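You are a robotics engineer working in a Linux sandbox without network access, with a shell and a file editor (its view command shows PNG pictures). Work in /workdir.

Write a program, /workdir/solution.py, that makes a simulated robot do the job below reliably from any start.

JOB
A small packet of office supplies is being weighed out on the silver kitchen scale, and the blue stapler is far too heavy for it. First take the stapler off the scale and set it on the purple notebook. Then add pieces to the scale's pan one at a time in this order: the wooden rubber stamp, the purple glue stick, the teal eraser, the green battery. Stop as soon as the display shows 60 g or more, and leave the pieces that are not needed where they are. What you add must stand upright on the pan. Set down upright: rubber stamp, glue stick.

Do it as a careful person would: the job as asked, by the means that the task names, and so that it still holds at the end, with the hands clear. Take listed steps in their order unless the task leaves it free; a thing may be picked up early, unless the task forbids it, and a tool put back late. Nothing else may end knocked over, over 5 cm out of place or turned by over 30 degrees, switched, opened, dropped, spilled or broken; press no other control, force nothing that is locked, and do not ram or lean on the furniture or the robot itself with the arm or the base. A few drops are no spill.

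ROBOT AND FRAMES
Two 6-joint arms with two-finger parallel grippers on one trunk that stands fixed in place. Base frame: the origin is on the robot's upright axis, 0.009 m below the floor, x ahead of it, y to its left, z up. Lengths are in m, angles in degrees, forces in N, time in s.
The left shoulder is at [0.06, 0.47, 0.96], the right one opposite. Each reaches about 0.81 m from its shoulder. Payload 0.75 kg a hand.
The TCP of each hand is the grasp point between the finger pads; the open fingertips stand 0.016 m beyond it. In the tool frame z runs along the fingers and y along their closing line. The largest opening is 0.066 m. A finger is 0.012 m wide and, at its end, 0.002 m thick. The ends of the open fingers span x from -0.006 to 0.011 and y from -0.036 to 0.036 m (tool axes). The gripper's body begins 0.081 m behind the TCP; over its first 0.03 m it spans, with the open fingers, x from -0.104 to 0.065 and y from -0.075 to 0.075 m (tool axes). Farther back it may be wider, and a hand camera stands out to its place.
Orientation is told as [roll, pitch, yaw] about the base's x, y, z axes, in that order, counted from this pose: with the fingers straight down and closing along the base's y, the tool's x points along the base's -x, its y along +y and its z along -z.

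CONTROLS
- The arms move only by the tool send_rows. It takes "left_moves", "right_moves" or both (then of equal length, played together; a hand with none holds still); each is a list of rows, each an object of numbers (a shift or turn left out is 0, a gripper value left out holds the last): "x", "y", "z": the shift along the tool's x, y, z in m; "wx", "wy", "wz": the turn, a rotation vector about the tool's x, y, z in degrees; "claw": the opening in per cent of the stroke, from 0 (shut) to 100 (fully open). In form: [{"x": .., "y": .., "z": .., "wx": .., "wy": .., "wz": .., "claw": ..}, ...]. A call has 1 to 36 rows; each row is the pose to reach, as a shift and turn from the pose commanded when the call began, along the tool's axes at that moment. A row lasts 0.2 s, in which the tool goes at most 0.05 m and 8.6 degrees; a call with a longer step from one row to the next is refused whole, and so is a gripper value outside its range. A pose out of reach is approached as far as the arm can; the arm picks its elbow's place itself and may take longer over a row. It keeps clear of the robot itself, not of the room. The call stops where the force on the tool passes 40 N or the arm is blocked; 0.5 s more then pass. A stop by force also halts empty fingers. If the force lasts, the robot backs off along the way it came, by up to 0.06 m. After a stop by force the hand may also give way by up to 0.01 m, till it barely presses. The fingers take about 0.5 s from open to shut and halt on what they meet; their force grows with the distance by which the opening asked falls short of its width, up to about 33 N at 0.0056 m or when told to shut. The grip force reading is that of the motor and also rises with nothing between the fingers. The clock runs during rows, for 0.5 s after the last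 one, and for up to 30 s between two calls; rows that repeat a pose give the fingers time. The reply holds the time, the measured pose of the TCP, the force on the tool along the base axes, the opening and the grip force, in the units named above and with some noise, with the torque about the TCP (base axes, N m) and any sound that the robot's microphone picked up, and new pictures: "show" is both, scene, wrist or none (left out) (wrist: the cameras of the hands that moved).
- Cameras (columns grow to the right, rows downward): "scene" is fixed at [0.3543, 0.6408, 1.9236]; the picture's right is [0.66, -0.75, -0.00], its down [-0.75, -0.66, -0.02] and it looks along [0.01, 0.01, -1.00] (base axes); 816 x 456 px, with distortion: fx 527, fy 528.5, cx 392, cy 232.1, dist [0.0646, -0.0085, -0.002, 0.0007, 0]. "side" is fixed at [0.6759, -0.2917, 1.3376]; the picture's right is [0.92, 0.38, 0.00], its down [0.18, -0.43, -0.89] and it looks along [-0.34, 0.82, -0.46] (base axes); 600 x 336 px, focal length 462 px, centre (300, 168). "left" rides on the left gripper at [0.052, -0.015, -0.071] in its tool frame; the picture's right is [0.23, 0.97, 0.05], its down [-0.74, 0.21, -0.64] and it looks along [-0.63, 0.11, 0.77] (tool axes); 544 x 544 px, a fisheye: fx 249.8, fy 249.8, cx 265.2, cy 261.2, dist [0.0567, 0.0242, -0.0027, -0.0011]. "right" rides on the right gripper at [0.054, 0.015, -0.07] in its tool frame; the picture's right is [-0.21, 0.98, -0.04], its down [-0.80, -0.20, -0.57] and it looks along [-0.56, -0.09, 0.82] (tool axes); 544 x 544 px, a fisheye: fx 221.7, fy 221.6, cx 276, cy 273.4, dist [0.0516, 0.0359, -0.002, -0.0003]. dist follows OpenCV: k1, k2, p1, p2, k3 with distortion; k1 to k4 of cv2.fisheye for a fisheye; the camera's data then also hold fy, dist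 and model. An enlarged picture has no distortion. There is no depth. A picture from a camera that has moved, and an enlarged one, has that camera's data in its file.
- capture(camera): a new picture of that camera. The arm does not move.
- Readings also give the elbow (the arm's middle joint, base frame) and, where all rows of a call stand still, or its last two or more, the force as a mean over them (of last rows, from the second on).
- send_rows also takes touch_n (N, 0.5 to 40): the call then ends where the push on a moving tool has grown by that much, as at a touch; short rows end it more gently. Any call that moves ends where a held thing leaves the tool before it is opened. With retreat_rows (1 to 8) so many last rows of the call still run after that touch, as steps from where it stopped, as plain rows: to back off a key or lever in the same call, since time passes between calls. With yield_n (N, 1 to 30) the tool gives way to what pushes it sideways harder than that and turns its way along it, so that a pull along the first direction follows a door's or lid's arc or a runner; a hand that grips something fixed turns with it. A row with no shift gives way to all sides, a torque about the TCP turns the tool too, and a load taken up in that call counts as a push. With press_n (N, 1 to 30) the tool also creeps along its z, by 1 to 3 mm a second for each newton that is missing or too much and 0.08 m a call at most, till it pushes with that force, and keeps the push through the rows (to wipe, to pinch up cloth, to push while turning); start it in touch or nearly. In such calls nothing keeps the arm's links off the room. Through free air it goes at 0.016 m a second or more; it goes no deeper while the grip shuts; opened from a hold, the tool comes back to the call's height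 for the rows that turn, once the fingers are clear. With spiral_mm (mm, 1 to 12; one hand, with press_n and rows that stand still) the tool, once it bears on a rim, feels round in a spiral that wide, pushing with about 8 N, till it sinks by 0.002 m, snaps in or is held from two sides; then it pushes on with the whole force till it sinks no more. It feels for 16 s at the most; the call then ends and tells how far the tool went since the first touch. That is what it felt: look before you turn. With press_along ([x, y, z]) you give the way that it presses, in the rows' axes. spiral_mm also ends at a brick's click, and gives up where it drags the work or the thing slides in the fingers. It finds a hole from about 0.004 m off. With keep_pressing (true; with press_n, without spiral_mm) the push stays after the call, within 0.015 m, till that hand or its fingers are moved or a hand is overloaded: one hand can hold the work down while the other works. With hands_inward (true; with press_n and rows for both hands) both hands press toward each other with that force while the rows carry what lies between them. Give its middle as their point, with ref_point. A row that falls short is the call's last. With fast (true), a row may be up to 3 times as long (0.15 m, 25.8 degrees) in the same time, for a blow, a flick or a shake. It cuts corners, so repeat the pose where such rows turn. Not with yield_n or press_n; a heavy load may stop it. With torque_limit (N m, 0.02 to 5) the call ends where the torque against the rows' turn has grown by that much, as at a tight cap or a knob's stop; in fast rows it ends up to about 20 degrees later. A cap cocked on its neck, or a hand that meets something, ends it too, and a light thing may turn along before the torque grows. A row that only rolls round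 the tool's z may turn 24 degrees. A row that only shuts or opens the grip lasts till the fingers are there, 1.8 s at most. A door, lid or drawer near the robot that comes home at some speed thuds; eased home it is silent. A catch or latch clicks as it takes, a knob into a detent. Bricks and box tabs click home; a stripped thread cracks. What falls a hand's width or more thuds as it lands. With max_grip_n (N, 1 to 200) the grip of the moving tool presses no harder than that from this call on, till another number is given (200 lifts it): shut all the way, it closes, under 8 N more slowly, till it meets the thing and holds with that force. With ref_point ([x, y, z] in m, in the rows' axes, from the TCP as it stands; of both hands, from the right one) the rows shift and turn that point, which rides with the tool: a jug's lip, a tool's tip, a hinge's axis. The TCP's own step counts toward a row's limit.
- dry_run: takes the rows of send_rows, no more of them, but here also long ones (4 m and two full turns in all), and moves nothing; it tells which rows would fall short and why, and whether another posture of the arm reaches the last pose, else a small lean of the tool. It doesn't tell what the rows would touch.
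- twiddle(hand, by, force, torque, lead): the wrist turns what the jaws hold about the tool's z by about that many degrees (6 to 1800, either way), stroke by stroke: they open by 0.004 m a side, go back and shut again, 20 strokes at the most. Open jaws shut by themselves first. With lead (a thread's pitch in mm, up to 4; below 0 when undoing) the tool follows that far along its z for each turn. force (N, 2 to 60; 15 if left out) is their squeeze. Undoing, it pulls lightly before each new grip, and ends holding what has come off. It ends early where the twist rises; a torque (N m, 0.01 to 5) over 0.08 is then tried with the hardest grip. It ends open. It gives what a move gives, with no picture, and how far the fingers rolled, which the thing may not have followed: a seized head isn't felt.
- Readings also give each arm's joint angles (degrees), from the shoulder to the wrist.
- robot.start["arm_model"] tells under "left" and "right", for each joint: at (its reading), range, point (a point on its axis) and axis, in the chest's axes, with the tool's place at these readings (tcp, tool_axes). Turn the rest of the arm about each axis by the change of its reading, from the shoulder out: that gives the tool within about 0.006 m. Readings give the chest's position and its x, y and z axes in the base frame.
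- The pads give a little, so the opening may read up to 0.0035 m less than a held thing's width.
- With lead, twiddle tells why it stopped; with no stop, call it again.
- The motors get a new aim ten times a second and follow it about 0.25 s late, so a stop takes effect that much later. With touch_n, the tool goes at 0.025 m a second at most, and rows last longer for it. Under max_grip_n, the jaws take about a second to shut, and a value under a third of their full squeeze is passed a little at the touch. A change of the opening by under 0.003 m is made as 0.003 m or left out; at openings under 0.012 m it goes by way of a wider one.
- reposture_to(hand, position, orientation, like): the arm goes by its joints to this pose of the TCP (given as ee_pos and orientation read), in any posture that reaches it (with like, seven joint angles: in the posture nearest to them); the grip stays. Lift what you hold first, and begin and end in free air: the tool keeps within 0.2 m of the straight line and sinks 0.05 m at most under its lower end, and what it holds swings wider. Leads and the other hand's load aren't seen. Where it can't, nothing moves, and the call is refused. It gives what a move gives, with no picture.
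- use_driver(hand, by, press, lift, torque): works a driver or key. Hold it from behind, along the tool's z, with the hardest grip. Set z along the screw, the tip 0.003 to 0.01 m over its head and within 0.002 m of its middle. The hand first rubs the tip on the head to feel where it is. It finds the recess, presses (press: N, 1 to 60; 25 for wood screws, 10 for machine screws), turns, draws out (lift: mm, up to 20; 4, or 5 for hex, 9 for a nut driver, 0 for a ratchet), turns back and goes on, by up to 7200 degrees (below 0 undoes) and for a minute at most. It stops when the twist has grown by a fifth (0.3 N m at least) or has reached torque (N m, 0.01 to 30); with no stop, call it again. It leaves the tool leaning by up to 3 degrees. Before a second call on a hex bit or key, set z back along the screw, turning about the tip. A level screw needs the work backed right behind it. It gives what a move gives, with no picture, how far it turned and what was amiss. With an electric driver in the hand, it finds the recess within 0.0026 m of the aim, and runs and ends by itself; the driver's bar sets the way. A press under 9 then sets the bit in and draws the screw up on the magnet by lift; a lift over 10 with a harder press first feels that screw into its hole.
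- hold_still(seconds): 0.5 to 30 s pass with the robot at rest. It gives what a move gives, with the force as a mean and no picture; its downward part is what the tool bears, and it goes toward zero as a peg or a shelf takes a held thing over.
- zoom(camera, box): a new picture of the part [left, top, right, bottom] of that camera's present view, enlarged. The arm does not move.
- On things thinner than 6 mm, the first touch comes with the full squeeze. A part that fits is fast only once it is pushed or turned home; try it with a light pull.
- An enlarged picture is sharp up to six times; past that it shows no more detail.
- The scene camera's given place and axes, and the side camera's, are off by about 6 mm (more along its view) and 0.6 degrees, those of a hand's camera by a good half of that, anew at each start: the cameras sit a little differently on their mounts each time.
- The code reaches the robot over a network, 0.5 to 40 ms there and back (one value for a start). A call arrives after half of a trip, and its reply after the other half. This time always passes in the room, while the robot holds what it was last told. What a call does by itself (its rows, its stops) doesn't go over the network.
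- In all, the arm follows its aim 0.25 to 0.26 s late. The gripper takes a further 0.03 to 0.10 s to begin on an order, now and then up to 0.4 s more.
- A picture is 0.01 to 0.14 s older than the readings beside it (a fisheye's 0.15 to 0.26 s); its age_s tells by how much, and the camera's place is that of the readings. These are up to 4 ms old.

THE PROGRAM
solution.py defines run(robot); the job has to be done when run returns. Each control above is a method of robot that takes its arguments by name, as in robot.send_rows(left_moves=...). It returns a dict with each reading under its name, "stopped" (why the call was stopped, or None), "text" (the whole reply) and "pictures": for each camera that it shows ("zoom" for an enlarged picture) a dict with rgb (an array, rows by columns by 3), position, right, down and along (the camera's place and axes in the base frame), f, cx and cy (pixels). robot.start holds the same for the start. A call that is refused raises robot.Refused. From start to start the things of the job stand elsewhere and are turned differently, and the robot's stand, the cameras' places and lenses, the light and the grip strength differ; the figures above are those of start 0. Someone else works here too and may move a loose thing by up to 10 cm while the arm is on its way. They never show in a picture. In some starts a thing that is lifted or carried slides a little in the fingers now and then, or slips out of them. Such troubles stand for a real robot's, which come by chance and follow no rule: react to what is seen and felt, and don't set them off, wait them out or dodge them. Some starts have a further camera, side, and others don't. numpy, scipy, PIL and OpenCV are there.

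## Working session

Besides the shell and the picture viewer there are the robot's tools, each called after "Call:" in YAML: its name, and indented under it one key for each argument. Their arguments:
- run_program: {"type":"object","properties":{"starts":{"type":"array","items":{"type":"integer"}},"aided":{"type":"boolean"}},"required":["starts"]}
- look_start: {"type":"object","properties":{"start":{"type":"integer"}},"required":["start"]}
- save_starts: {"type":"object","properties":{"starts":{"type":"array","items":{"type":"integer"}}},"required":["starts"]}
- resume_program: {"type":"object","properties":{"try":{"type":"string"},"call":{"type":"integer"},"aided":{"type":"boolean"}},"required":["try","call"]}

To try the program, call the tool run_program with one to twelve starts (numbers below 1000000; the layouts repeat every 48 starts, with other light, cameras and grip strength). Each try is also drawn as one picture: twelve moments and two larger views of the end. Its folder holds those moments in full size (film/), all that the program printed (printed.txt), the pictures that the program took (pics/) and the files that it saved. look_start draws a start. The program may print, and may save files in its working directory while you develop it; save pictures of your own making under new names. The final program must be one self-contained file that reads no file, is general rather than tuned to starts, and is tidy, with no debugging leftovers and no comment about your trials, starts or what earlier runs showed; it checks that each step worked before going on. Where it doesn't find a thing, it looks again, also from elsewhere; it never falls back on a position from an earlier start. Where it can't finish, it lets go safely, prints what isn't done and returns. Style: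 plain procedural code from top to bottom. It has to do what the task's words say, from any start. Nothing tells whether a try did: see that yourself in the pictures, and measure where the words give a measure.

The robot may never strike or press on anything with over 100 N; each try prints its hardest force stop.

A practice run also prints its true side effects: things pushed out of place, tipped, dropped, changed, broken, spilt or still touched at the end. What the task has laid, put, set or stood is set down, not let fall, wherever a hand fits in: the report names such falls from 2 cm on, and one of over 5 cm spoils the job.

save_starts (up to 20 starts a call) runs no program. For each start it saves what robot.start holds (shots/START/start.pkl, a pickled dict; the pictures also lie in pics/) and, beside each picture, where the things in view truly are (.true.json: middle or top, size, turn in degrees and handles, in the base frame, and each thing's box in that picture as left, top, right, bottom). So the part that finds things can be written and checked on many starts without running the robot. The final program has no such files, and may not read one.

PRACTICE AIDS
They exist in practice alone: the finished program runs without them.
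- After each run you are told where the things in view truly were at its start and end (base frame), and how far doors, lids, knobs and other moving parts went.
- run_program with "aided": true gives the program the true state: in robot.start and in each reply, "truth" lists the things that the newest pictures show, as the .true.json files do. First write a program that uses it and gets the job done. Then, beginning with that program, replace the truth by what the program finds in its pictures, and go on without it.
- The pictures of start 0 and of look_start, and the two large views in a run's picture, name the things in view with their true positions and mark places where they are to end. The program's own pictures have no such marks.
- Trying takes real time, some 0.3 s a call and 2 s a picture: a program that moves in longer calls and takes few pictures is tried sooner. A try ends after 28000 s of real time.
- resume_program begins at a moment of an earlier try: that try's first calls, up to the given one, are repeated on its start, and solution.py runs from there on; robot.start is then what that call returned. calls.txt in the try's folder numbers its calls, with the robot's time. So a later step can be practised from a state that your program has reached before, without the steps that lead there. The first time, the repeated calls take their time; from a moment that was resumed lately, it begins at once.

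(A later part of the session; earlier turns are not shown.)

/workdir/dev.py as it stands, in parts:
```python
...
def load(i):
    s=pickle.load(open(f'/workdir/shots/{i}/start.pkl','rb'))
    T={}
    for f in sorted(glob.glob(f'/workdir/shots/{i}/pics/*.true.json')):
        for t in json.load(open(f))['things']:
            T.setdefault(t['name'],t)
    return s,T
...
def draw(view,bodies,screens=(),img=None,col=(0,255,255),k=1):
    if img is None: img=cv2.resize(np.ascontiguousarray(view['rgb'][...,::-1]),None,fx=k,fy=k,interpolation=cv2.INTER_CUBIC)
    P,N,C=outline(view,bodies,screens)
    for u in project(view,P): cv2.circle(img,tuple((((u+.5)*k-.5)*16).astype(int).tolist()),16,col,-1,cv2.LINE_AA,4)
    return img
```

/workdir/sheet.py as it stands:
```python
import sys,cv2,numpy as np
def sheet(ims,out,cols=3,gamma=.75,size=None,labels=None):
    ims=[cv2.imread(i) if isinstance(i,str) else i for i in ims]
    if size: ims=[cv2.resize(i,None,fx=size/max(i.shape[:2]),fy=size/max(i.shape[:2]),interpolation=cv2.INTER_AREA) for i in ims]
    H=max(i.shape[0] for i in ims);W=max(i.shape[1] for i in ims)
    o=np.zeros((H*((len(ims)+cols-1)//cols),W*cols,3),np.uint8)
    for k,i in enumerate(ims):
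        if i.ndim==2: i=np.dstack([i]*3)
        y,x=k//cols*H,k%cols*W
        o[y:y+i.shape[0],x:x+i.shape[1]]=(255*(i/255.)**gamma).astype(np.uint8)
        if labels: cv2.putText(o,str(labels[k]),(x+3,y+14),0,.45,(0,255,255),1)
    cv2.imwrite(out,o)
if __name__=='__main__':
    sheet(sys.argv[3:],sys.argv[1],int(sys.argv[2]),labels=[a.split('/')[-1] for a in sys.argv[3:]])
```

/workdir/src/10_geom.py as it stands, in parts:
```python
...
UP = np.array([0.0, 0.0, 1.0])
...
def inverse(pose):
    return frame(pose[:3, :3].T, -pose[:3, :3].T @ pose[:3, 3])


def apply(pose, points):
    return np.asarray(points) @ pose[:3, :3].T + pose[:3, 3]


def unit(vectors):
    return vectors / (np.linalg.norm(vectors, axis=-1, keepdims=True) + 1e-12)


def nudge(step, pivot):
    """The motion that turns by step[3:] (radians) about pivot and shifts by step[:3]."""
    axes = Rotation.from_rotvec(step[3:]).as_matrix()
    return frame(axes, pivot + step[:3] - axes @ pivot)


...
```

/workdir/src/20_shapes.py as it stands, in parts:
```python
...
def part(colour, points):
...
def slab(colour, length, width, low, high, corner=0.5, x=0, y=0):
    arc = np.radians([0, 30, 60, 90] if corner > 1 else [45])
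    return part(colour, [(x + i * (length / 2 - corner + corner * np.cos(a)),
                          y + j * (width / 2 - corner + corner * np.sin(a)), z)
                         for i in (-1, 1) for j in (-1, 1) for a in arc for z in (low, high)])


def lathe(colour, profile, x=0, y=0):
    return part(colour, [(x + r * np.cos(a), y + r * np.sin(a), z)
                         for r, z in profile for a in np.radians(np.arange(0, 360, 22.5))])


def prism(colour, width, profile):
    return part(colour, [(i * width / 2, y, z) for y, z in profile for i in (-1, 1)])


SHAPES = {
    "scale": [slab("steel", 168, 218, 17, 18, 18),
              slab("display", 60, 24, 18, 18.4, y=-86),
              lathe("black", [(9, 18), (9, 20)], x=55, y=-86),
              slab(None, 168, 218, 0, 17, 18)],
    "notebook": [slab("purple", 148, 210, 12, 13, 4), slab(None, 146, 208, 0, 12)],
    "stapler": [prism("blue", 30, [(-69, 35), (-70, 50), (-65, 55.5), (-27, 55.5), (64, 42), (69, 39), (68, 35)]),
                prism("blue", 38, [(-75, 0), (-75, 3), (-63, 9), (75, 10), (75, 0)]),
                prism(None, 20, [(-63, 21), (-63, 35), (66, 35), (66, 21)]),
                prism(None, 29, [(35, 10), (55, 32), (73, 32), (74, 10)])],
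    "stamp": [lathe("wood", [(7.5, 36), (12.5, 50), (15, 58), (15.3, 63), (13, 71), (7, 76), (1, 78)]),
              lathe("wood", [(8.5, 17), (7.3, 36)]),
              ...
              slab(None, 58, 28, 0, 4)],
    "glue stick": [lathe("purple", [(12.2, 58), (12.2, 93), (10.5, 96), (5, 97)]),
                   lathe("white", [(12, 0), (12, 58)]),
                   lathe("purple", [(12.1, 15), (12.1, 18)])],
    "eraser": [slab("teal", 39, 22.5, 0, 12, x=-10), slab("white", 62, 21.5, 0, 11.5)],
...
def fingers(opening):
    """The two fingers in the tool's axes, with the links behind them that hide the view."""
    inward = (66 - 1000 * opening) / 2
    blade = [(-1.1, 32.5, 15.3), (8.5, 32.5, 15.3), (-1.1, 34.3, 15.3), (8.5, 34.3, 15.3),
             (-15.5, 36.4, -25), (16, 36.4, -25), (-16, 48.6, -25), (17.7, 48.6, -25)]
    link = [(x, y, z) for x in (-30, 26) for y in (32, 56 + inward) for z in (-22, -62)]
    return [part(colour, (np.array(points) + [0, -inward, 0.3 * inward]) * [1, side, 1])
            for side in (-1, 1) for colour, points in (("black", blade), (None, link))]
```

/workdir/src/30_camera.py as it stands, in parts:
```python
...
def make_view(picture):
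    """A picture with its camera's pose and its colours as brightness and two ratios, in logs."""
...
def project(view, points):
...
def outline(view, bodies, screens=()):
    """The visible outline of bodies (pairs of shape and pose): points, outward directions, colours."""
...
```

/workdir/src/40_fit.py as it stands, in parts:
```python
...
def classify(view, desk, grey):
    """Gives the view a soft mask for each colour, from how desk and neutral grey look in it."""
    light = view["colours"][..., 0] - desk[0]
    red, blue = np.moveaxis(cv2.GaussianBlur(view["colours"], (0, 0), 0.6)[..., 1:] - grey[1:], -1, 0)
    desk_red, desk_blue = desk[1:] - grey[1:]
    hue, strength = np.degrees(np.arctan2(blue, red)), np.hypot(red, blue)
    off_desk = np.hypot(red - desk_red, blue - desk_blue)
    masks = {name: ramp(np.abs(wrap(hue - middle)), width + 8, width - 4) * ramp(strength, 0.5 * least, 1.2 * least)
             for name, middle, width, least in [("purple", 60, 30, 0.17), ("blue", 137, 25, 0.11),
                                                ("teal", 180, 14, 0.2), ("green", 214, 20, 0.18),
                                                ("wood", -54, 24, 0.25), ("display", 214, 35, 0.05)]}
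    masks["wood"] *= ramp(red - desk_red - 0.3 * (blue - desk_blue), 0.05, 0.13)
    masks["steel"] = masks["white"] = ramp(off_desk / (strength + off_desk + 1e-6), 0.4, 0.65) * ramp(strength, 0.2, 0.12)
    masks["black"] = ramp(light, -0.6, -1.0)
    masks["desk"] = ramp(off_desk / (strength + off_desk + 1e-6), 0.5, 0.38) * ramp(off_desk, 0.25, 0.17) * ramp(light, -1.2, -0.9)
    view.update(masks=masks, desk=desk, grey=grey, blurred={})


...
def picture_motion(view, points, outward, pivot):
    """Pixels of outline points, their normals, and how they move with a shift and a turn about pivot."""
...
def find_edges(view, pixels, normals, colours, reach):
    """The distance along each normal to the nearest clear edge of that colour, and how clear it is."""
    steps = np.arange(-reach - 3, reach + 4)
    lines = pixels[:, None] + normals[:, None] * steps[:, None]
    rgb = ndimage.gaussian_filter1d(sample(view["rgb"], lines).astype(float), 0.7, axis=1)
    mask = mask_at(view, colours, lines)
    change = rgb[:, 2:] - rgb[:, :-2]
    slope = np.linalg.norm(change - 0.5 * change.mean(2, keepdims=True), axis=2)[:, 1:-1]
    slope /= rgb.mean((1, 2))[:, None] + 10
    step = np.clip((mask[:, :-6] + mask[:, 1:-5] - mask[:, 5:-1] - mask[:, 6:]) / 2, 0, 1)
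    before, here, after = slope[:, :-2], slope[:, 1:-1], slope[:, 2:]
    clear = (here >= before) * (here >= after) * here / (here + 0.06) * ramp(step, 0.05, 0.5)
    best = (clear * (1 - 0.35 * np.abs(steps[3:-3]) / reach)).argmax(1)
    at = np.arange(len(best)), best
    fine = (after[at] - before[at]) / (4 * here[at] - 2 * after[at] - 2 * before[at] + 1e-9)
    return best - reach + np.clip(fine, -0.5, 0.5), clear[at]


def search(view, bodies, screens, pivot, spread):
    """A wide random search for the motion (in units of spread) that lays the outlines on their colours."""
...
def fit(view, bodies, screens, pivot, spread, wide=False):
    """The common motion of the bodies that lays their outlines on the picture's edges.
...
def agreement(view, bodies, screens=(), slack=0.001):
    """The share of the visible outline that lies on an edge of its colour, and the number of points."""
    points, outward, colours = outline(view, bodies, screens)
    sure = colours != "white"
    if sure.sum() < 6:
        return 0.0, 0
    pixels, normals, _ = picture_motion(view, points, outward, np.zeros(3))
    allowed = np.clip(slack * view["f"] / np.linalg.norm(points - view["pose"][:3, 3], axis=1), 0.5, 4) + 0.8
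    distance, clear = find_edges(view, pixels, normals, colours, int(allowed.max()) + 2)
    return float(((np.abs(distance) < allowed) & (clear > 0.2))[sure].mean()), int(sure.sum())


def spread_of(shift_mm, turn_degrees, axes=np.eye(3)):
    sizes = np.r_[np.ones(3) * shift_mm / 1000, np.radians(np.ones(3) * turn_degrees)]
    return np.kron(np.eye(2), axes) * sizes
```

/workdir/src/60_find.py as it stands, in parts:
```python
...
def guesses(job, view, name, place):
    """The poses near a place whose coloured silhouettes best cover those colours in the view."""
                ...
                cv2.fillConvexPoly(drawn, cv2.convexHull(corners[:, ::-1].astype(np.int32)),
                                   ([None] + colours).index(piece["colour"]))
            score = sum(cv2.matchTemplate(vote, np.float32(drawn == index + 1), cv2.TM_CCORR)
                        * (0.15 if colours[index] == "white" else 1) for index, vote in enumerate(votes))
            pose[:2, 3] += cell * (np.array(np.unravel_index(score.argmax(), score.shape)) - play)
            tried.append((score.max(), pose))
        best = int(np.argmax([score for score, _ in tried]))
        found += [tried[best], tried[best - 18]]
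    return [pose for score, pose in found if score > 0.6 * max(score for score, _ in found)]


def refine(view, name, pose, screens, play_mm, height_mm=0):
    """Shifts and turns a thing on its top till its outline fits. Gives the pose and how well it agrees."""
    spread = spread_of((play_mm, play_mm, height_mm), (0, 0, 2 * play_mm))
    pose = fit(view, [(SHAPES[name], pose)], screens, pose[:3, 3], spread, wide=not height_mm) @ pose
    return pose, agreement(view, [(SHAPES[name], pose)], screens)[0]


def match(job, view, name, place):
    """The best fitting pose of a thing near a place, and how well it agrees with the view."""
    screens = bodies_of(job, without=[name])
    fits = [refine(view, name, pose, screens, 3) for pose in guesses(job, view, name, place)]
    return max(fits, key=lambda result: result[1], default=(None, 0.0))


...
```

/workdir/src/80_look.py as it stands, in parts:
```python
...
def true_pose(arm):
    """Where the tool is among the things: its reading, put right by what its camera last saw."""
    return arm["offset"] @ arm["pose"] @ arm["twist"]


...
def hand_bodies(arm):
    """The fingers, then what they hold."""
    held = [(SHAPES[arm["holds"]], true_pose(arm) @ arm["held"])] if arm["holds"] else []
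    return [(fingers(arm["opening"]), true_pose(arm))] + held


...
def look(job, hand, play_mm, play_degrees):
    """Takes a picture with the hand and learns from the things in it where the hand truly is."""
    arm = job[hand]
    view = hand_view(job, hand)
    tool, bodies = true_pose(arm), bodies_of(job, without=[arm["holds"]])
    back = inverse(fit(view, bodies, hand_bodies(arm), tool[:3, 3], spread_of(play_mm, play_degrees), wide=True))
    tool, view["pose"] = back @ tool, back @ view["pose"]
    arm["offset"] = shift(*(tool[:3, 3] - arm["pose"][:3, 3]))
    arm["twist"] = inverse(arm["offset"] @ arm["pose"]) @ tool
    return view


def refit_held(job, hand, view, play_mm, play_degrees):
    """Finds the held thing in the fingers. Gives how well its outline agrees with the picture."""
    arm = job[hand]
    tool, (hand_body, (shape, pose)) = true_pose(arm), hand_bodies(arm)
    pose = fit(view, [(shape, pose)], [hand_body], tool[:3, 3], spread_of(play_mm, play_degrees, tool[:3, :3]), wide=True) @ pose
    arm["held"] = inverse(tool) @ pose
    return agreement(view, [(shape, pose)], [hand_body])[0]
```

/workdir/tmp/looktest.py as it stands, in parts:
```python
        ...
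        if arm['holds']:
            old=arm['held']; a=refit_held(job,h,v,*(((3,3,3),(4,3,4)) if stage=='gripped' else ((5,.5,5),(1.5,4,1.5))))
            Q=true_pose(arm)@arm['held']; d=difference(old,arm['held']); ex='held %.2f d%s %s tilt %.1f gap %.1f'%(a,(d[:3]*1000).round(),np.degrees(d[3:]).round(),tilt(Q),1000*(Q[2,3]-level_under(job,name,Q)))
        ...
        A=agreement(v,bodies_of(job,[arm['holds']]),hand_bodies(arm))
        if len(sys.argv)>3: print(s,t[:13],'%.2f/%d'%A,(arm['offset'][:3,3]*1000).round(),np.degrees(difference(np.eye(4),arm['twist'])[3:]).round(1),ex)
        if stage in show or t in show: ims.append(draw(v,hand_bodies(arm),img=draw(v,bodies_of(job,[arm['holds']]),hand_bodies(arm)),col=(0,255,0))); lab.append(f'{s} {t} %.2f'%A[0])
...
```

View /workdir/tmp/a.png

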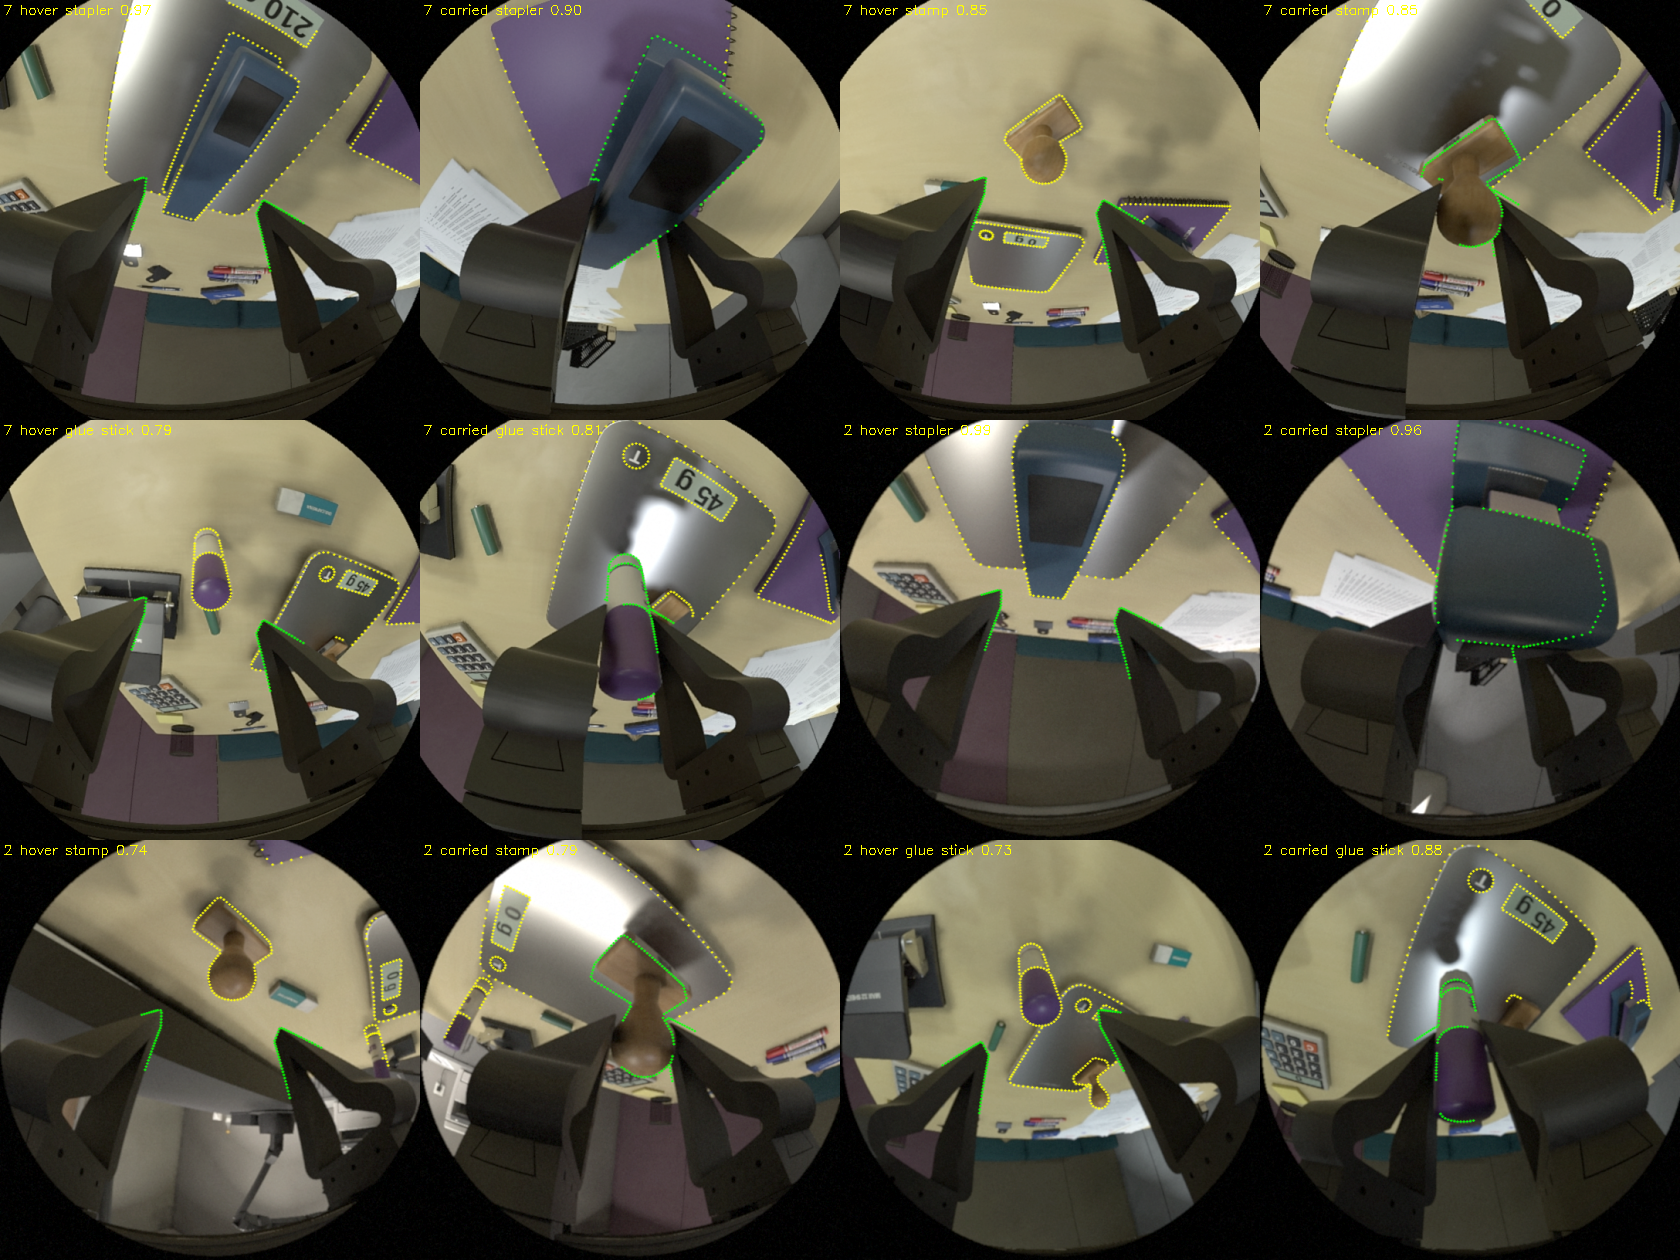

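```bash
cd /workdir && python tmp/looktest.py '(0,2,3,4,5,7,8,16,1,9)' && cat > tmp/shapefit.py <<'E'
from dev import *
import sys
name=sys.argv[1]
K=[k for k in pickle.load(open('tmp/keep.pkl','rb')) if k[0]==name]
def mk(p):
    if name=='stamp':
        return [lathe("wood", [(p[0], p[1]), (p[2], 50), (p[3], 57), (p[4], 63), (p[5], 69), (p[6], 74), (p[7], 77),(1,78)]),
              lathe("wood", [(p[8], p[12]), (p[0], p[1])]), slab("wood", p[9], p[10], p[11], p[12], p[13]), slab(None, 58, 28, 0, p[11])]
    if name=='glue stick':
        return [lathe("purple", [(p[0], p[1]), (p[2], p[3]), (p[4], 96), (5, p[5])]), lathe("white", [(p[6], 0), (p[6], p[1])]), lathe("purple", [(p[6]+.1, p[7]), (p[6]+.1, p[8])])]
    if name=='stapler':
        w,f,lo,hi,r,ym,yb,hb,wb,fb,h0,y1,h1,back=p
        cover=[(i*(w-a),y+(a if y<-50 else 0)*0,z) for i in(-1,1) for a,prof in ((0,[(f+r,lo),(f+r,hi-r),(ym,hi-r),(yb-r,hb-r),(yb-r,lo)]),(r,[(f,lo),(f,hi-r),(f+r,hi),(ym,hi),(yb-r,hb),(yb,hb-r),(yb,lo)]),(.3*r,[(f+.3*r,lo),(f+.4*r,hi-.5*r),(f+r,hi-.3*r),(ym,hi-.3*r),(yb-r,hb-.3*r)])) for y,z in prof]
        return [part('blue',cover), prism("blue", wb, [(fb, 0), (fb, h0), (y1, h1), (back, h1), (back, 0)])]+SHAPES['stapler'][2:]
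p=np.array({'stamp':[7.5,36,12.5,14.8,15.3,13.8,10,4.5,8.5,62,32,4,17,3],'glue stick':[12.2,58,12.2,93,10.5,97,12,15,18],'stapler':[15.5,-70,35,56,4,-27,69,42,38,-75,3,-63,9.5,75]}[name],float)
V=[]
for _,pic,cam,desk,grey,Q,op,tool in K:
    v=make_view(pic); v['pose']=cam; classify(v,desk,grey); V.append([v,Q,[(fingers(op),tool)]])
def score(sh):
    t=[]
    for v,Q,sc in V:
        P,N,C=outline(v,[(sh,Q)],sc)
        if len(P)<8: continue
        u,n,_=picture_motion(v,P,N,np.zeros(3)); d,c=find_edges(v,u,n,C,7)
        t.append(((c>.15)/(1+(d/1.2)**2)).mean())
    return np.mean(t)
for step in (1.5,1,.7,.5,.3):
    sh=mk(p)
    for e in V: e[1]=fit(e[0],[(sh,e[1])],e[2],e[1][:3,3],spread_of((2,2,.3),(.2,.2,3)))@e[1]
    best=score(sh)
    for i in range(len(p)):
        for sg in (1,-1):
            q=p.copy(); q[i]+=sg*step; s=score(mk(q))
            if s>best+.001: p,best=q,s; break
    print(name,round(best,3),p)
E
(python tmp/shapefit.py stamp; python tmp/shapefit.py 'glue stick') > tmp/o1 2>&1 & python tmp/shapefit.py stapler; wait; cat tmp/o1
```

```text
stapler 0.523 [ 15.5 -70.   35.   56.    4.  -25.5  70.5  42.   38.  -75.    3.  -63.    9.5  75. ]
stapler 0.56 [ 15.5 -70.   35.   56.    4.  -24.5  71.5  42.   38.  -75.    3.  -63.    9.5  75. ]
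stapler 0.581 [ 15.5 -70.   35.   56.    4.  -23.8  71.5  42.   38.  -75.    3.  -63.    8.8  75. ]
stapler 0.598 [ 15.5 -70.   35.   56.    4.  -23.3  71.5  42.   38.  -75.    3.  -63.    8.3  75. ]
stapler 0.607 [ 15.5 -70.   35.   56.    4.  -23.3  71.5  42.   38.  -75.    3.  -63.    8.3  75. ]
stamp 0.551 [ 7.5 36.  12.5 14.8 16.8 13.8 10.   4.5  8.5 62.  32.   4.  15.5  4.5]
stamp 0.629 [ 7.5 36.  12.5 15.8 15.8 14.8 10.   4.5  8.5 62.  32.   4.  15.5  4.5]
stamp 0.688 [ 7.5 36.  12.5 15.8 15.8 14.8 10.   3.8  8.5 62.  31.3  4.  15.5  3.8]
stamp 0.717 [ 7.5 36.  12.5 15.8 15.8 14.8 10.   3.8  8.5 62.  30.8  4.  15.5  3.3]
stamp 0.748 [ 7.2 36.  12.5 15.8 16.1 14.8 10.   3.8  8.5 62.  30.5  4.  15.2  3. ]
Traceback (most recent call last):
  File "/workdir/tmp/shapefit.py", line 33, in <module>
    q=p.copy(); q[i]+=sg*step; s=score(mk(q))
                                       ~~^^^
  File "/workdir/tmp/shapefit.py", line 10, in mk
    return [lathe("purple", [(p[0], p[1]), (p[2], p[3]), (p[4], 96), (5, p[5])]), lathe("white", [(p[6], 0), (p[6], p[1])]), lathe("purple", [(p[6]+.1, p[7]), (p[6]+.1, p[8])])]
                                                                                                                             ~~~~~^^^^^^^^^^^^^^^^^^^^^^^^^^^^^^^^^^^^^^^^^^^^^^
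  File "/workdir/src/20_shapes.py", line 22, in lathe
    return part(colour, [(x + r * np.cos(a), y + r * np.sin(a), z)
  File "/workdir/src/20_shapes.py", line 7, in part
    hull = ConvexHull(points)
  File "scipy/spatial/_qhull.pyx", line 2492, in scipy.spatial._qhull.ConvexHull.__init__
  File "scipy/spatial/_qhull.pyx", line 356, in scipy.spatial._qhull._Qhull.__init__
scipy.spatial._qhull.QhullError: QH6154 Qhull precision error: Initial simplex is flat (facet 1 is coplanar with the interior point)

While executing:  | qhull i Qt
Options selected for Qhull 2020.2.r 2020/08/31:
  run-id 573507813  incidence  Qtriangulate  _pre-merge  _zero-centrum
  _max-width 0.024  Error-roundoff 2.3e-17  _one-merge 1.6e-16
  _near-inside 8e-16  Visible-distance 4.6e-17  U-max-coplanar 4.6e-17
  Width-outside 9.2e-17  _wide-facet 2.7e-16  _maxoutside 1.8e-16

The input to qhull appears to be less than 3 dimensional, or a
computation has overflowed.

Qhull could not construct a clearly convex simplex from points:
- p4(v4): 7.4e-19 0.012 0.017
- p12(v3): -2.2e-18 -0.012 0.017
- p0(v2): 0.012     0 0.017
- p8(v1): -0.012 1.5e-18 0.017

The center point is coplanar with a facet, or a vertex is coplanar
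with a neighboring facet.  The maximum round off error for
computing distances is 2.3e-17.  The center point, facets and distances
to the center point are as follows:

center point -4.337e-19 3.705e-19   0.0165

facet p12 p0 p8 distance=    0
facet p4 p0 p8 distance=    0
facet p4 p12 p8 distance=    0
facet p4 p12 p0 distance=    0

These points either have a maximum or minimum x-coordinate, or
they maximize the determinant for k coordinates.  Trial points
are first selected from points that maximize a coordinate.

The min and max coordinates for each dimension are:
  0:   -0.0121    0.0121  difference= 0.0242
  1:   -0.0121    0.0121  difference= 0.0242
  2:    0.0165    0.0165  difference=    0

If the input should be full dimensional, you have several options that
may determine an initial simplex:
  - use 'QJ'  to joggle the input and make it full dimensional
  - use 'QbB' to scale the points to the unit cube
  - use 'QR0' to randomly rotate the input for different maximum points
  - use 'Qs'  to search all points for the initial simplex
  - use 'En'  to specify a maximum roundoff error less than 2.3e-17.
  - trace execution with 'T3' to see the determinant for each point.

If the input is lower dimensional:
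  - use 'QJ' to joggle the input and make it full dimensional
  - use 'Qbk:0Bk:0' to delete coordinate k from the input.  You should
    pick the coordinate with the least range.  The hull will have the
    correct topology.
  - determine the flat containing the points, rotate the points
    into a coordinate plane, and delete the other coordinates.
  - add one or more points to make the input full dimensional.
```

```bash
cd /workdir && python - <<'E'
p='src/20_shapes.py'; s=open(p).read()
a=s.index('def prism'); b=s.index('SHAPES = {')
s=s[:a]+'''def prism(colour, width, profile, rounding=0):
    ball = rounding * unit(np.indices((3, 3, 3)).reshape(3, -1).T - 1)
    return part(colour, np.vstack([ball + (i * (width / 2 - rounding), y, z) for y, z in profile for i in (-1, 1)]))


'''+s[b:]
a=s.index('    "stamp": ['); b=s.index('    "glue stick"')
s=s[:a]+'''    "stamp": [lathe("wood", [(7.2, 36), (12.5, 50), (15.6, 57), (16.1, 63), (14.6, 69), (10, 74), (4, 77.5)]),
              lathe("wood", [(8.5, 15), (7.2, 36)]),
              slab("wood", 62, 30.5, 4, 15, 3),
              slab(None, 58, 27, 0, 4)],
'''+s[b:]
s=s.replace('for y in (32, 56 + inward)','for y in (37, 56 + inward)')
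open(p,'w').write(s)
s=open('tmp/shapefit.py').read()
a=s.index('        w,f,lo'); b=s.index('p=np.array')
s=s[:a]+'''        w,f,lo,hi,r,ym,yb,hb,wb,fb,h0,y1,h1,back,f2,lo2=p
        return [prism('blue',w,[(f+r,lo+r),(f2+r,hi-r),(ym,hi-r),(yb-r,hb-r),(yb-r,lo2+r)],r), prism("blue", wb, [(fb, 0), (fb, h0), (y1, h1), (back, h1), (back, 0)])]+SHAPES['stapler'][2:]
'''+s[b:]
s=s.replace("[15.5,-70,35,56,4,-27,69,42,38,-75,3,-63,9.5,75]","[31,-70,34.5,56,3.5,-23,71,42,38,-75,3,-63,8.5,75,-70,34]").replace("12,15,18]","12,14,18]").replace("spread_of((2,2,.3),(.2,.2,3))","spread_of((2,2,.7),(.4,.4,3))").replace("(1.5,1,.7,.5,.3)","(1.5,1,1,.7,.5,.5,.3)")
open('tmp/shapefit.py','w').write(s)
E
(python tmp/shapefit.py 'glue stick' 2>&1 | tail -2) > tmp/o1 & python tmp/shapefit.py stapler 2>&1 | tail -3; wait; cat tmp/o1
```

```text
stapler 0.714 [ 31.  -70.   34.5  56.    3.5 -22.   71.   42.   38.  -75.    1.5 -61.5   7.   75.  -70.   34. ]
stapler 0.714 [ 31.  -70.   34.5  56.    3.5 -22.   71.   42.   38.  -75.    1.5 -61.5   7.   75.  -70.   34. ]
stapler 0.714 [ 31.  -70.   34.5  56.    3.5 -22.   71.   42.   38.  -75.    1.5 -61.5   7.   75.  -70.   34. ]
  - add one or more points to make the input full dimensional.
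```

```bash
cd /workdir && python - <<'E'
p='src/20_shapes.py'; s=open(p).read()
a=s.index('    "stapler": ['); b=s.index('                prism(None, 20')
s=s[:a]+'''    "stapler": [prism("blue", 31, [(-66.5, 38), (-66.5, 52.5), (-22, 52.5), (67.5, 38.5), (67.5, 37.5)], 3.5),
                prism("blue", 38, [(-75, 0), (-75, 2), (-62, 7), (75, 7.5), (75, 0)]),
'''+s[b:]
open(p,'w').write(s)
from dev import *
K=[k for k in pickle.load(open('tmp/keep.pkl','rb')) if k[0]=='glue stick']
ims=[]
for _,pic,cam,desk,grey,Q,op,tool in K[1::2][:6]:
    v=make_view(pic); v['pose']=cam; classify(v,desk,grey); u=project(v,apply(Q,[0,0,.05])).astype(int)*2
    ims.append(draw(v,[(SHAPES['glue stick'],Q)],k=2)[max(0,u[1]-260):u[1]+300,u[0]-130:u[0]+130])
sheet(ims,'tmp/a.png',6,size=480)
E
```

```text
(no output)
```

View /workdir/tmp/a.png

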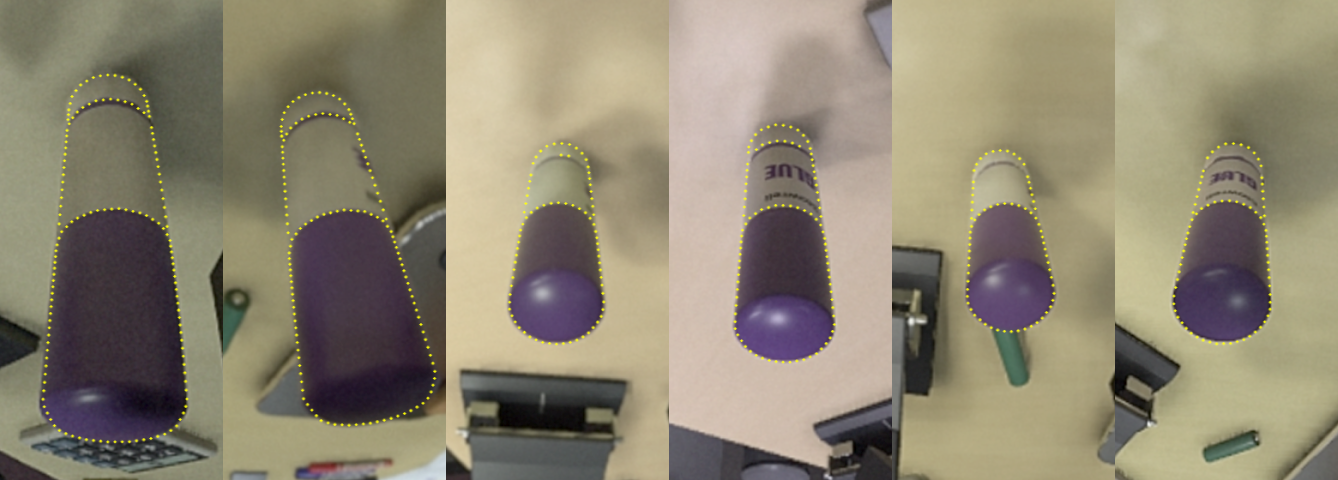

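```bash
cd /workdir && python - <<'E'
def sub(p,*pairs):
    s=open(p).read()
    for a,b in pairs:
        assert a in s,(p,a); s=s.replace(a,b)
    open(p,'w').write(s)
sub('src/20_shapes.py',('lathe("purple", [(12.1, 15), (12.1, 18)])','lathe("trim", [(12.1, 15), (12.1, 18)])'),
 ('                prism(None, 20,','                slab(None, 22, 32, 55, 56.2, y=-42),\n                prism(None, 20,'))
sub('src/40_fit.py',('    masks["black"] =','    masks["trim"] = masks["purple"]\n    masks["black"] ='),
 ('sure = colours != "white"','sure = (colours != "white") & (colours != "trim")'),
 ('mask[:, 6:]) / 2, 0, 1)\n','mask[:, 6:]) / 2, 0.25 * (colours == "white")[:, None], 1)\n'))
sub('src/60_find.py',('    return [pose for score, pose in found if score > 0.6 * max(score for score, _ in found)]','    most = max(score for score, _ in found)\n    return [(score / most, pose) for score, pose in found if score > 0.7 * most]'),
('''    fits = [refine(view, name, pose, screens, 3) for pose in guesses(job, view, name, place)]
    return max(fits, key=lambda result: result[1], default=(None, 0.0))''','''    fits = [(*refine(view, name, pose, screens, 3), cover) for cover, pose in guesses(job, view, name, place)]
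    return max(fits, key=lambda result: result[1] + 2 * result[2], default=(None, 0.0))[:2]'''))
s=open('src/80_look.py').read(); a=s.index('def refit_held')
s=s[:a]+'''def refit_held(job, hand, view):
    """Finds the held thing in the fingers, where it may have slid. Gives how well its outline agrees."""
    arm = job[hand]
    tool, (hand_body, (shape, before)) = true_pose(arm), hand_bodies(arm)
    spread, tried = spread_of((4, 1.5, 4), (3, 5, 3), tool[:3, :3]), []
    for drop, swivel in ((0, 0), (0.008, 0), (0.003, 10), (0.003, -10), (0.017, 0), (0.03, 0)):
        pose = nudge(np.r_[-drop * UP, np.radians(swivel) * tool[:3, 1]], tool[:3, 3]) @ before
        for _ in range(3):
            pose = fit(view, [(shape, pose)], [hand_body], tool[:3, 3], spread, wide=True) @ pose
        tried.append((agreement(view, [(shape, pose)], [hand_body])[0], pose))
        if tried[-1][0] > 0.85:
            break
    score, pose = max(tried, key=lambda result: result[0])
    if score > 0.4:
        arm["held"] = inverse(tool) @ pose
    return score


'''
s=s.replace('spread_of(play_mm, play_degrees), wide=True))','spread, wide=True))').replace('    back = inverse(fit(','    spread = spread_of(play_mm, play_degrees * np.array([1, 1, 1.5]), tool[:3, :3])\n    back = inverse(fit(')
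open('src/80_look.py','w').write(s)
sub('tmp/looktest.py',(",*(((3,3,3),(4,3,4)) if stage=='gripped' else ((5,.5,5),(1.5,4,1.5))))",")"),("if len(sys.argv)>3:","if len(sys.argv)>3 and stage in sys.argv[3].split(','):"),("(8,3.5)","(8,3)"))
open('ed.py','w').write('''def sub(p,*pairs):
    s=open(p).read()
    for a,b in pairs:
        assert a in s,(p,a); s=s.replace(a,b)
    open(p,'w').write(s)
def put(p,name,text):
    import re
    s=open(p).read(); a=s.index('def '+name+'('); m=re.search(r'\\n\\n\\n(?=\\S)|\\n*\\Z',s[a:]); s=s[:a]+text.strip('\\n')+'\\n\\n\\n'+s[a+m.end():]
    open(p,'w').write(s)
''')
E
python tmp/findtest.py | sed 's/ #0//g; s/scale/sc/; s/ | /|/g'; time python tmp/looktest.py '(0,1,2,3,4,5,7,8,9,16)' x down
```

```text
0 dz 3 sc 0.99 [0 0] 0|noteb 0.99 [0 1] -0|stapl 1.00 [0 0] 0|stamp 1.00 [-1  1] -180|glue  0.62 [ 1 -1] 0|erase 1.00 [-1  2] 1|batte 1.00 [0 0] 0 1s
1 dz -3 sc 0.90 #1 [0 0] -0|noteb 0.78 [-1 -2] 0|stapl 0.99 [0 0] 0|stamp 0.78 [-2 -1] 0|glue  0.56 [450 378] 90|erase 0.89 [-1  0] -2|batte 1.00 [0 0] 0 2s
2 dz -3 sc 0.94 [0 0] 0|noteb 0.74 [0 1] 180|stapl 0.94 [ 0 -1] -0|stamp 0.77 [0 1] -1|glue  0.55 [ 0 -1] 0|erase 1.00 [-1  1] 1|batte 1.00 [0 0] 0 1s
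3 dz -5 sc 0.97 [0 0] -0|noteb 0.99 [-2  0] 0|stapl 0.97 [0 0] 0|stamp 0.72 [ 0 -3] -178|glue  0.59 [ 3 -3] 0|erase 0.92 [ 2 -1] -3|batte 0.50 [0 0] 0 2s
4 dz -7 sc 1.00 [0 0] 0|noteb 0.99 [-1  1] 1|stapl 0.94 [0 0] -0|stamp 1.00 [-1 -1] 180|glue  0.35 [ -68 -106] 90|erase 1.00 [ 0 -2] 3|batte 1.00 [0 0] 0 1s
5 dz 8 sc 0.97 [0 0] 0|noteb 0.99 [-3 -2] 0|stapl 0.99 [1 1] 0|stamp 0.99 [ 0 -1] 0|glue  0.54 #1 [533 368] 90|erase 1.00 [1 1] -2|batte 1.00 [0 0] 0 2s
6 dz 3 sc 0.95 [0 0] -0|noteb 0.54 [ 1 -2] -180|stapl 0.92 [1 1] 0|stamp 0.97 [1 2] 180|glue  0.60 [-1  0] 0|erase 1.00 [-1  1] 1|batte 0.83 [0 0] 0 1s
7 dz -4 sc 0.97 #1 [0 0] 0|noteb 0.80 [ 1 -2] -1|stapl 0.95 [1 0] -0|stamp 1.00 [0 1] -179|glue  0.58 [-1  0] 0|erase 1.00 [-1  0] -5|batte 1.00 [0 0] 0 2s
8 dz -3 sc 0.97 [0 0] 0|noteb 0.87 [ 0 -1] 180|stapl 0.94 [1 1] -0|stamp 1.00 [0 1] 180|glue  0.54 [-2 -1] 0|erase 0.94 [-1  0] -6|batte 1.00 [0 0] 0 2s
9 dz -6 sc 0.95 [0 0] -0|noteb 1.00 [0 0] -0|stapl 1.00 [0 0] -0|stamp 1.00 [0 1] 180|glue  0.51 [  3 -10] 0|erase 1.00 [ 0 -1] 1|batte 0.94 [0 0] 0 2s
12 dz 3 sc 0.95 [0 0] -0|noteb 0.88 [-1  1] -180|stapl 0.89 [0 0] -0|stamp 1.00 [-1  0] -179|glue  0.54 [ 0 -2] 0|erase 1.00 [ 0 -2] 2|batte 1.00 [0 0] 0 2s
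16 dz -21 sc 0.96 [0 0] 0|noteb 0.76 [0 2] -0|stapl 0.94 [ 0 -1] 0|stamp 1.00 [-2  1] -0|glue  0.39 [ -36 -121] 90|erase 0.88 [-2 -1] -7|batte 0.88 [0 0] 0 1s
0 down stapler 0.43/14 [ 4. -8.  4.] [-0.7  0.8  5.5] held 0.87 d[ 0. -0.  0.] [0. 0. 0.] tilt 1.0 gap 1.7
0 down stamp 1.00/26 [ 3. -5. -4.] [1.8 1.3 4.5] held 0.94 d[-7. -1.  4.] [ 0. -7. -0.] tilt 3.5 gap -4.1
0 down glue sti 0.78/108 [ 0. -8.  1.] [-0.8  2.8  5.7] held 0.87 d[ 0.  0. -0.] [0. 0. 2.] tilt 1.5 gap 3.0
2 down stapler 0.88/16 [7. 9. 4.] [-1.2 -0.1 -0.4] held 0.76 d[ 1.  1. -1.] [-1.  3.  0.] tilt 0.9 gap 0.9
2 down stamp 0.91/113 [ 1.  5. -3.] [ 1.1  1.7 -1.4] held 0.75 d[-0.  1.  1.] [-1.  1.  0.] tilt 5.1 gap -0.9
2 down glue sti 0.91/159 [ 1. -6. -1.] [-0.6  0.7  5.1] held 0.83 d[ 9.  1. -8.] [-0.  6.  1.] tilt 3.6 gap 3.5
3 down stapler 0.80/45 [-5. -9. -6.] [2.8 0.4 2.3] held 0.79 d[17.  8. -5.] [-6. 12.  1.] tilt 25.0 gap -59.0
3 down stamp 1.00/26 [ 4. -4. -1.] [0.  0.5 1.8] held 0.98 d[-1.  0.  1.] [0. 0. 0.] tilt 4.4 gap 1.3
3 down glue sti 0.75/154 [ 1. -2.  1.] [-1.3 -0.5  0.3] held 0.73 d[-1.  8. -1.] [-6. -0.  3.] tilt 10.5 gap -2.2
4 down stapler 0.88/17 [ 2. -2.  4.] [ 0.1 -1.7  3. ] held 0.88 d[ 1.  0. -0.] [-0.  2.  0.] tilt 0.4 gap 1.6
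4 down stamp 0.94/31 [ 0. -1. -1.] [0.8 0.1 3.1] held 0.95 d[ 0. -0. -0.] [ 0.  1. -0.] tilt 2.0 gap -2.0
4 down glue sti 0.85/128 [-2. -3.  2.] [-0.8 -0.8  3.1] held 0.93 d[-0.  0.  0.] [-0. -0. -0.] tilt 1.3 gap 2.2
5 down stapler 1.00/42 [-3. -9. -1.] [ 2.2  0.5 -0.2] held 0.89 d[-2. -1.  0.] [ 1. -2. -0.] tilt 1.4 gap 1.6
5 down stamp 0.96/104 [-2. -4.  2.] [-1.  -1.9  0.3] held 0.74 d[-0.  0.  0.] [-0.  0. -0.] tilt 7.1 gap -0.2
5 down glue sti 0.74/170 [ -7. -11.   4.] [ 0.4 -3.   2.3] held 0.99 d[ 4.  2. -5.] [-2. -1.  1.] tilt 2.4 gap 0.6
7 down stapler 0.89/18 [ 1. -2.  3.] [ 0.4 -1.5 -9.1] held 0.94 d[ 0. -0.  0.] [ 1. -0. -0.] tilt 0.3 gap 2.0
7 down stamp 0.99/69 [ 0. -2.  3.] [-0.3 -1.3 -8.4] held 0.78 d[ 0. -0. -1.] [-0. -0.  0.] tilt 3.7 gap 0.6
7 down glue sti 0.93/187 [-1. -1.  2.] [-0.5 -1.7 -8. ] held 1.00 d[ 1. -0. -0.] [ 0.  1. -1.] tilt 0.2 gap 1.1
8 down stapler 0.78/40 [-12.  -2.  -8.] [ 1.7  0.3 -1.1] held 0.58 d[8. 0. 6.] [-0.  3.  3.] tilt 5.2 gap -38.8
8 down stamp 1.00/42 [-1.  3. -3.] [ 1.4  0.6 -3.9] held 0.79 d[ 0. -0.  0.] [-0.  0. -1.] tilt 2.3 gap 7.4
8 down glue sti 0.84/125 [ 1.  1. -0.] [ 2.  -1.3 -3. ] held 0.80 d[ 9.  0. -2.] [-0.  8.  0.] tilt 3.3 gap 1.3
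9 down stapler 0.45/64 [ 2. -2. -4.] [-0.7 -1.4  1.7] held 0.56 d[ 8. -0. -1.] [-0.  5. -1.] tilt 3.4 gap -41.2
9 down stapler 0.90/41 [3. 5. 3.] [ 1.5 -0.4 -3.8] held 0.90 d[ 0. -1.  0.] [ 0. -0. -2.] tilt 1.6 gap 2.4
16 down stapler 0.97/29 [ 3. -2.  1.] [ 1.2 -0.9  3.6] held 0.68 d[-1.  0.  0.] [ 0. -1.  0.] tilt 0.7 gap 1.4
16 down stamp 1.00/26 [-1. -2.  0.] [ 0.  -0.8  4.4] held 0.82 d[ 0.  0. -0.] [0. 0. 0.] tilt 1.0 gap -1.0
16 down glue sti 0.00/6 [ 1. -3.  1.] [-2.   1.7 -2.8] held 0.86 d[-0.  0. -0.] [ 0. -0.  0.] tilt 3.9 gap -3.7
16 down glue sti 0.95/117 [-1. -1.  1.] [-0.5  0.6  4.6] held 0.90 d[ 0. -0. -0.] [ 0. -0. -1.] tilt 1.7 gap 0.9
real	0m48.717s
user	0m49.372s
sys	0m0.240s
```

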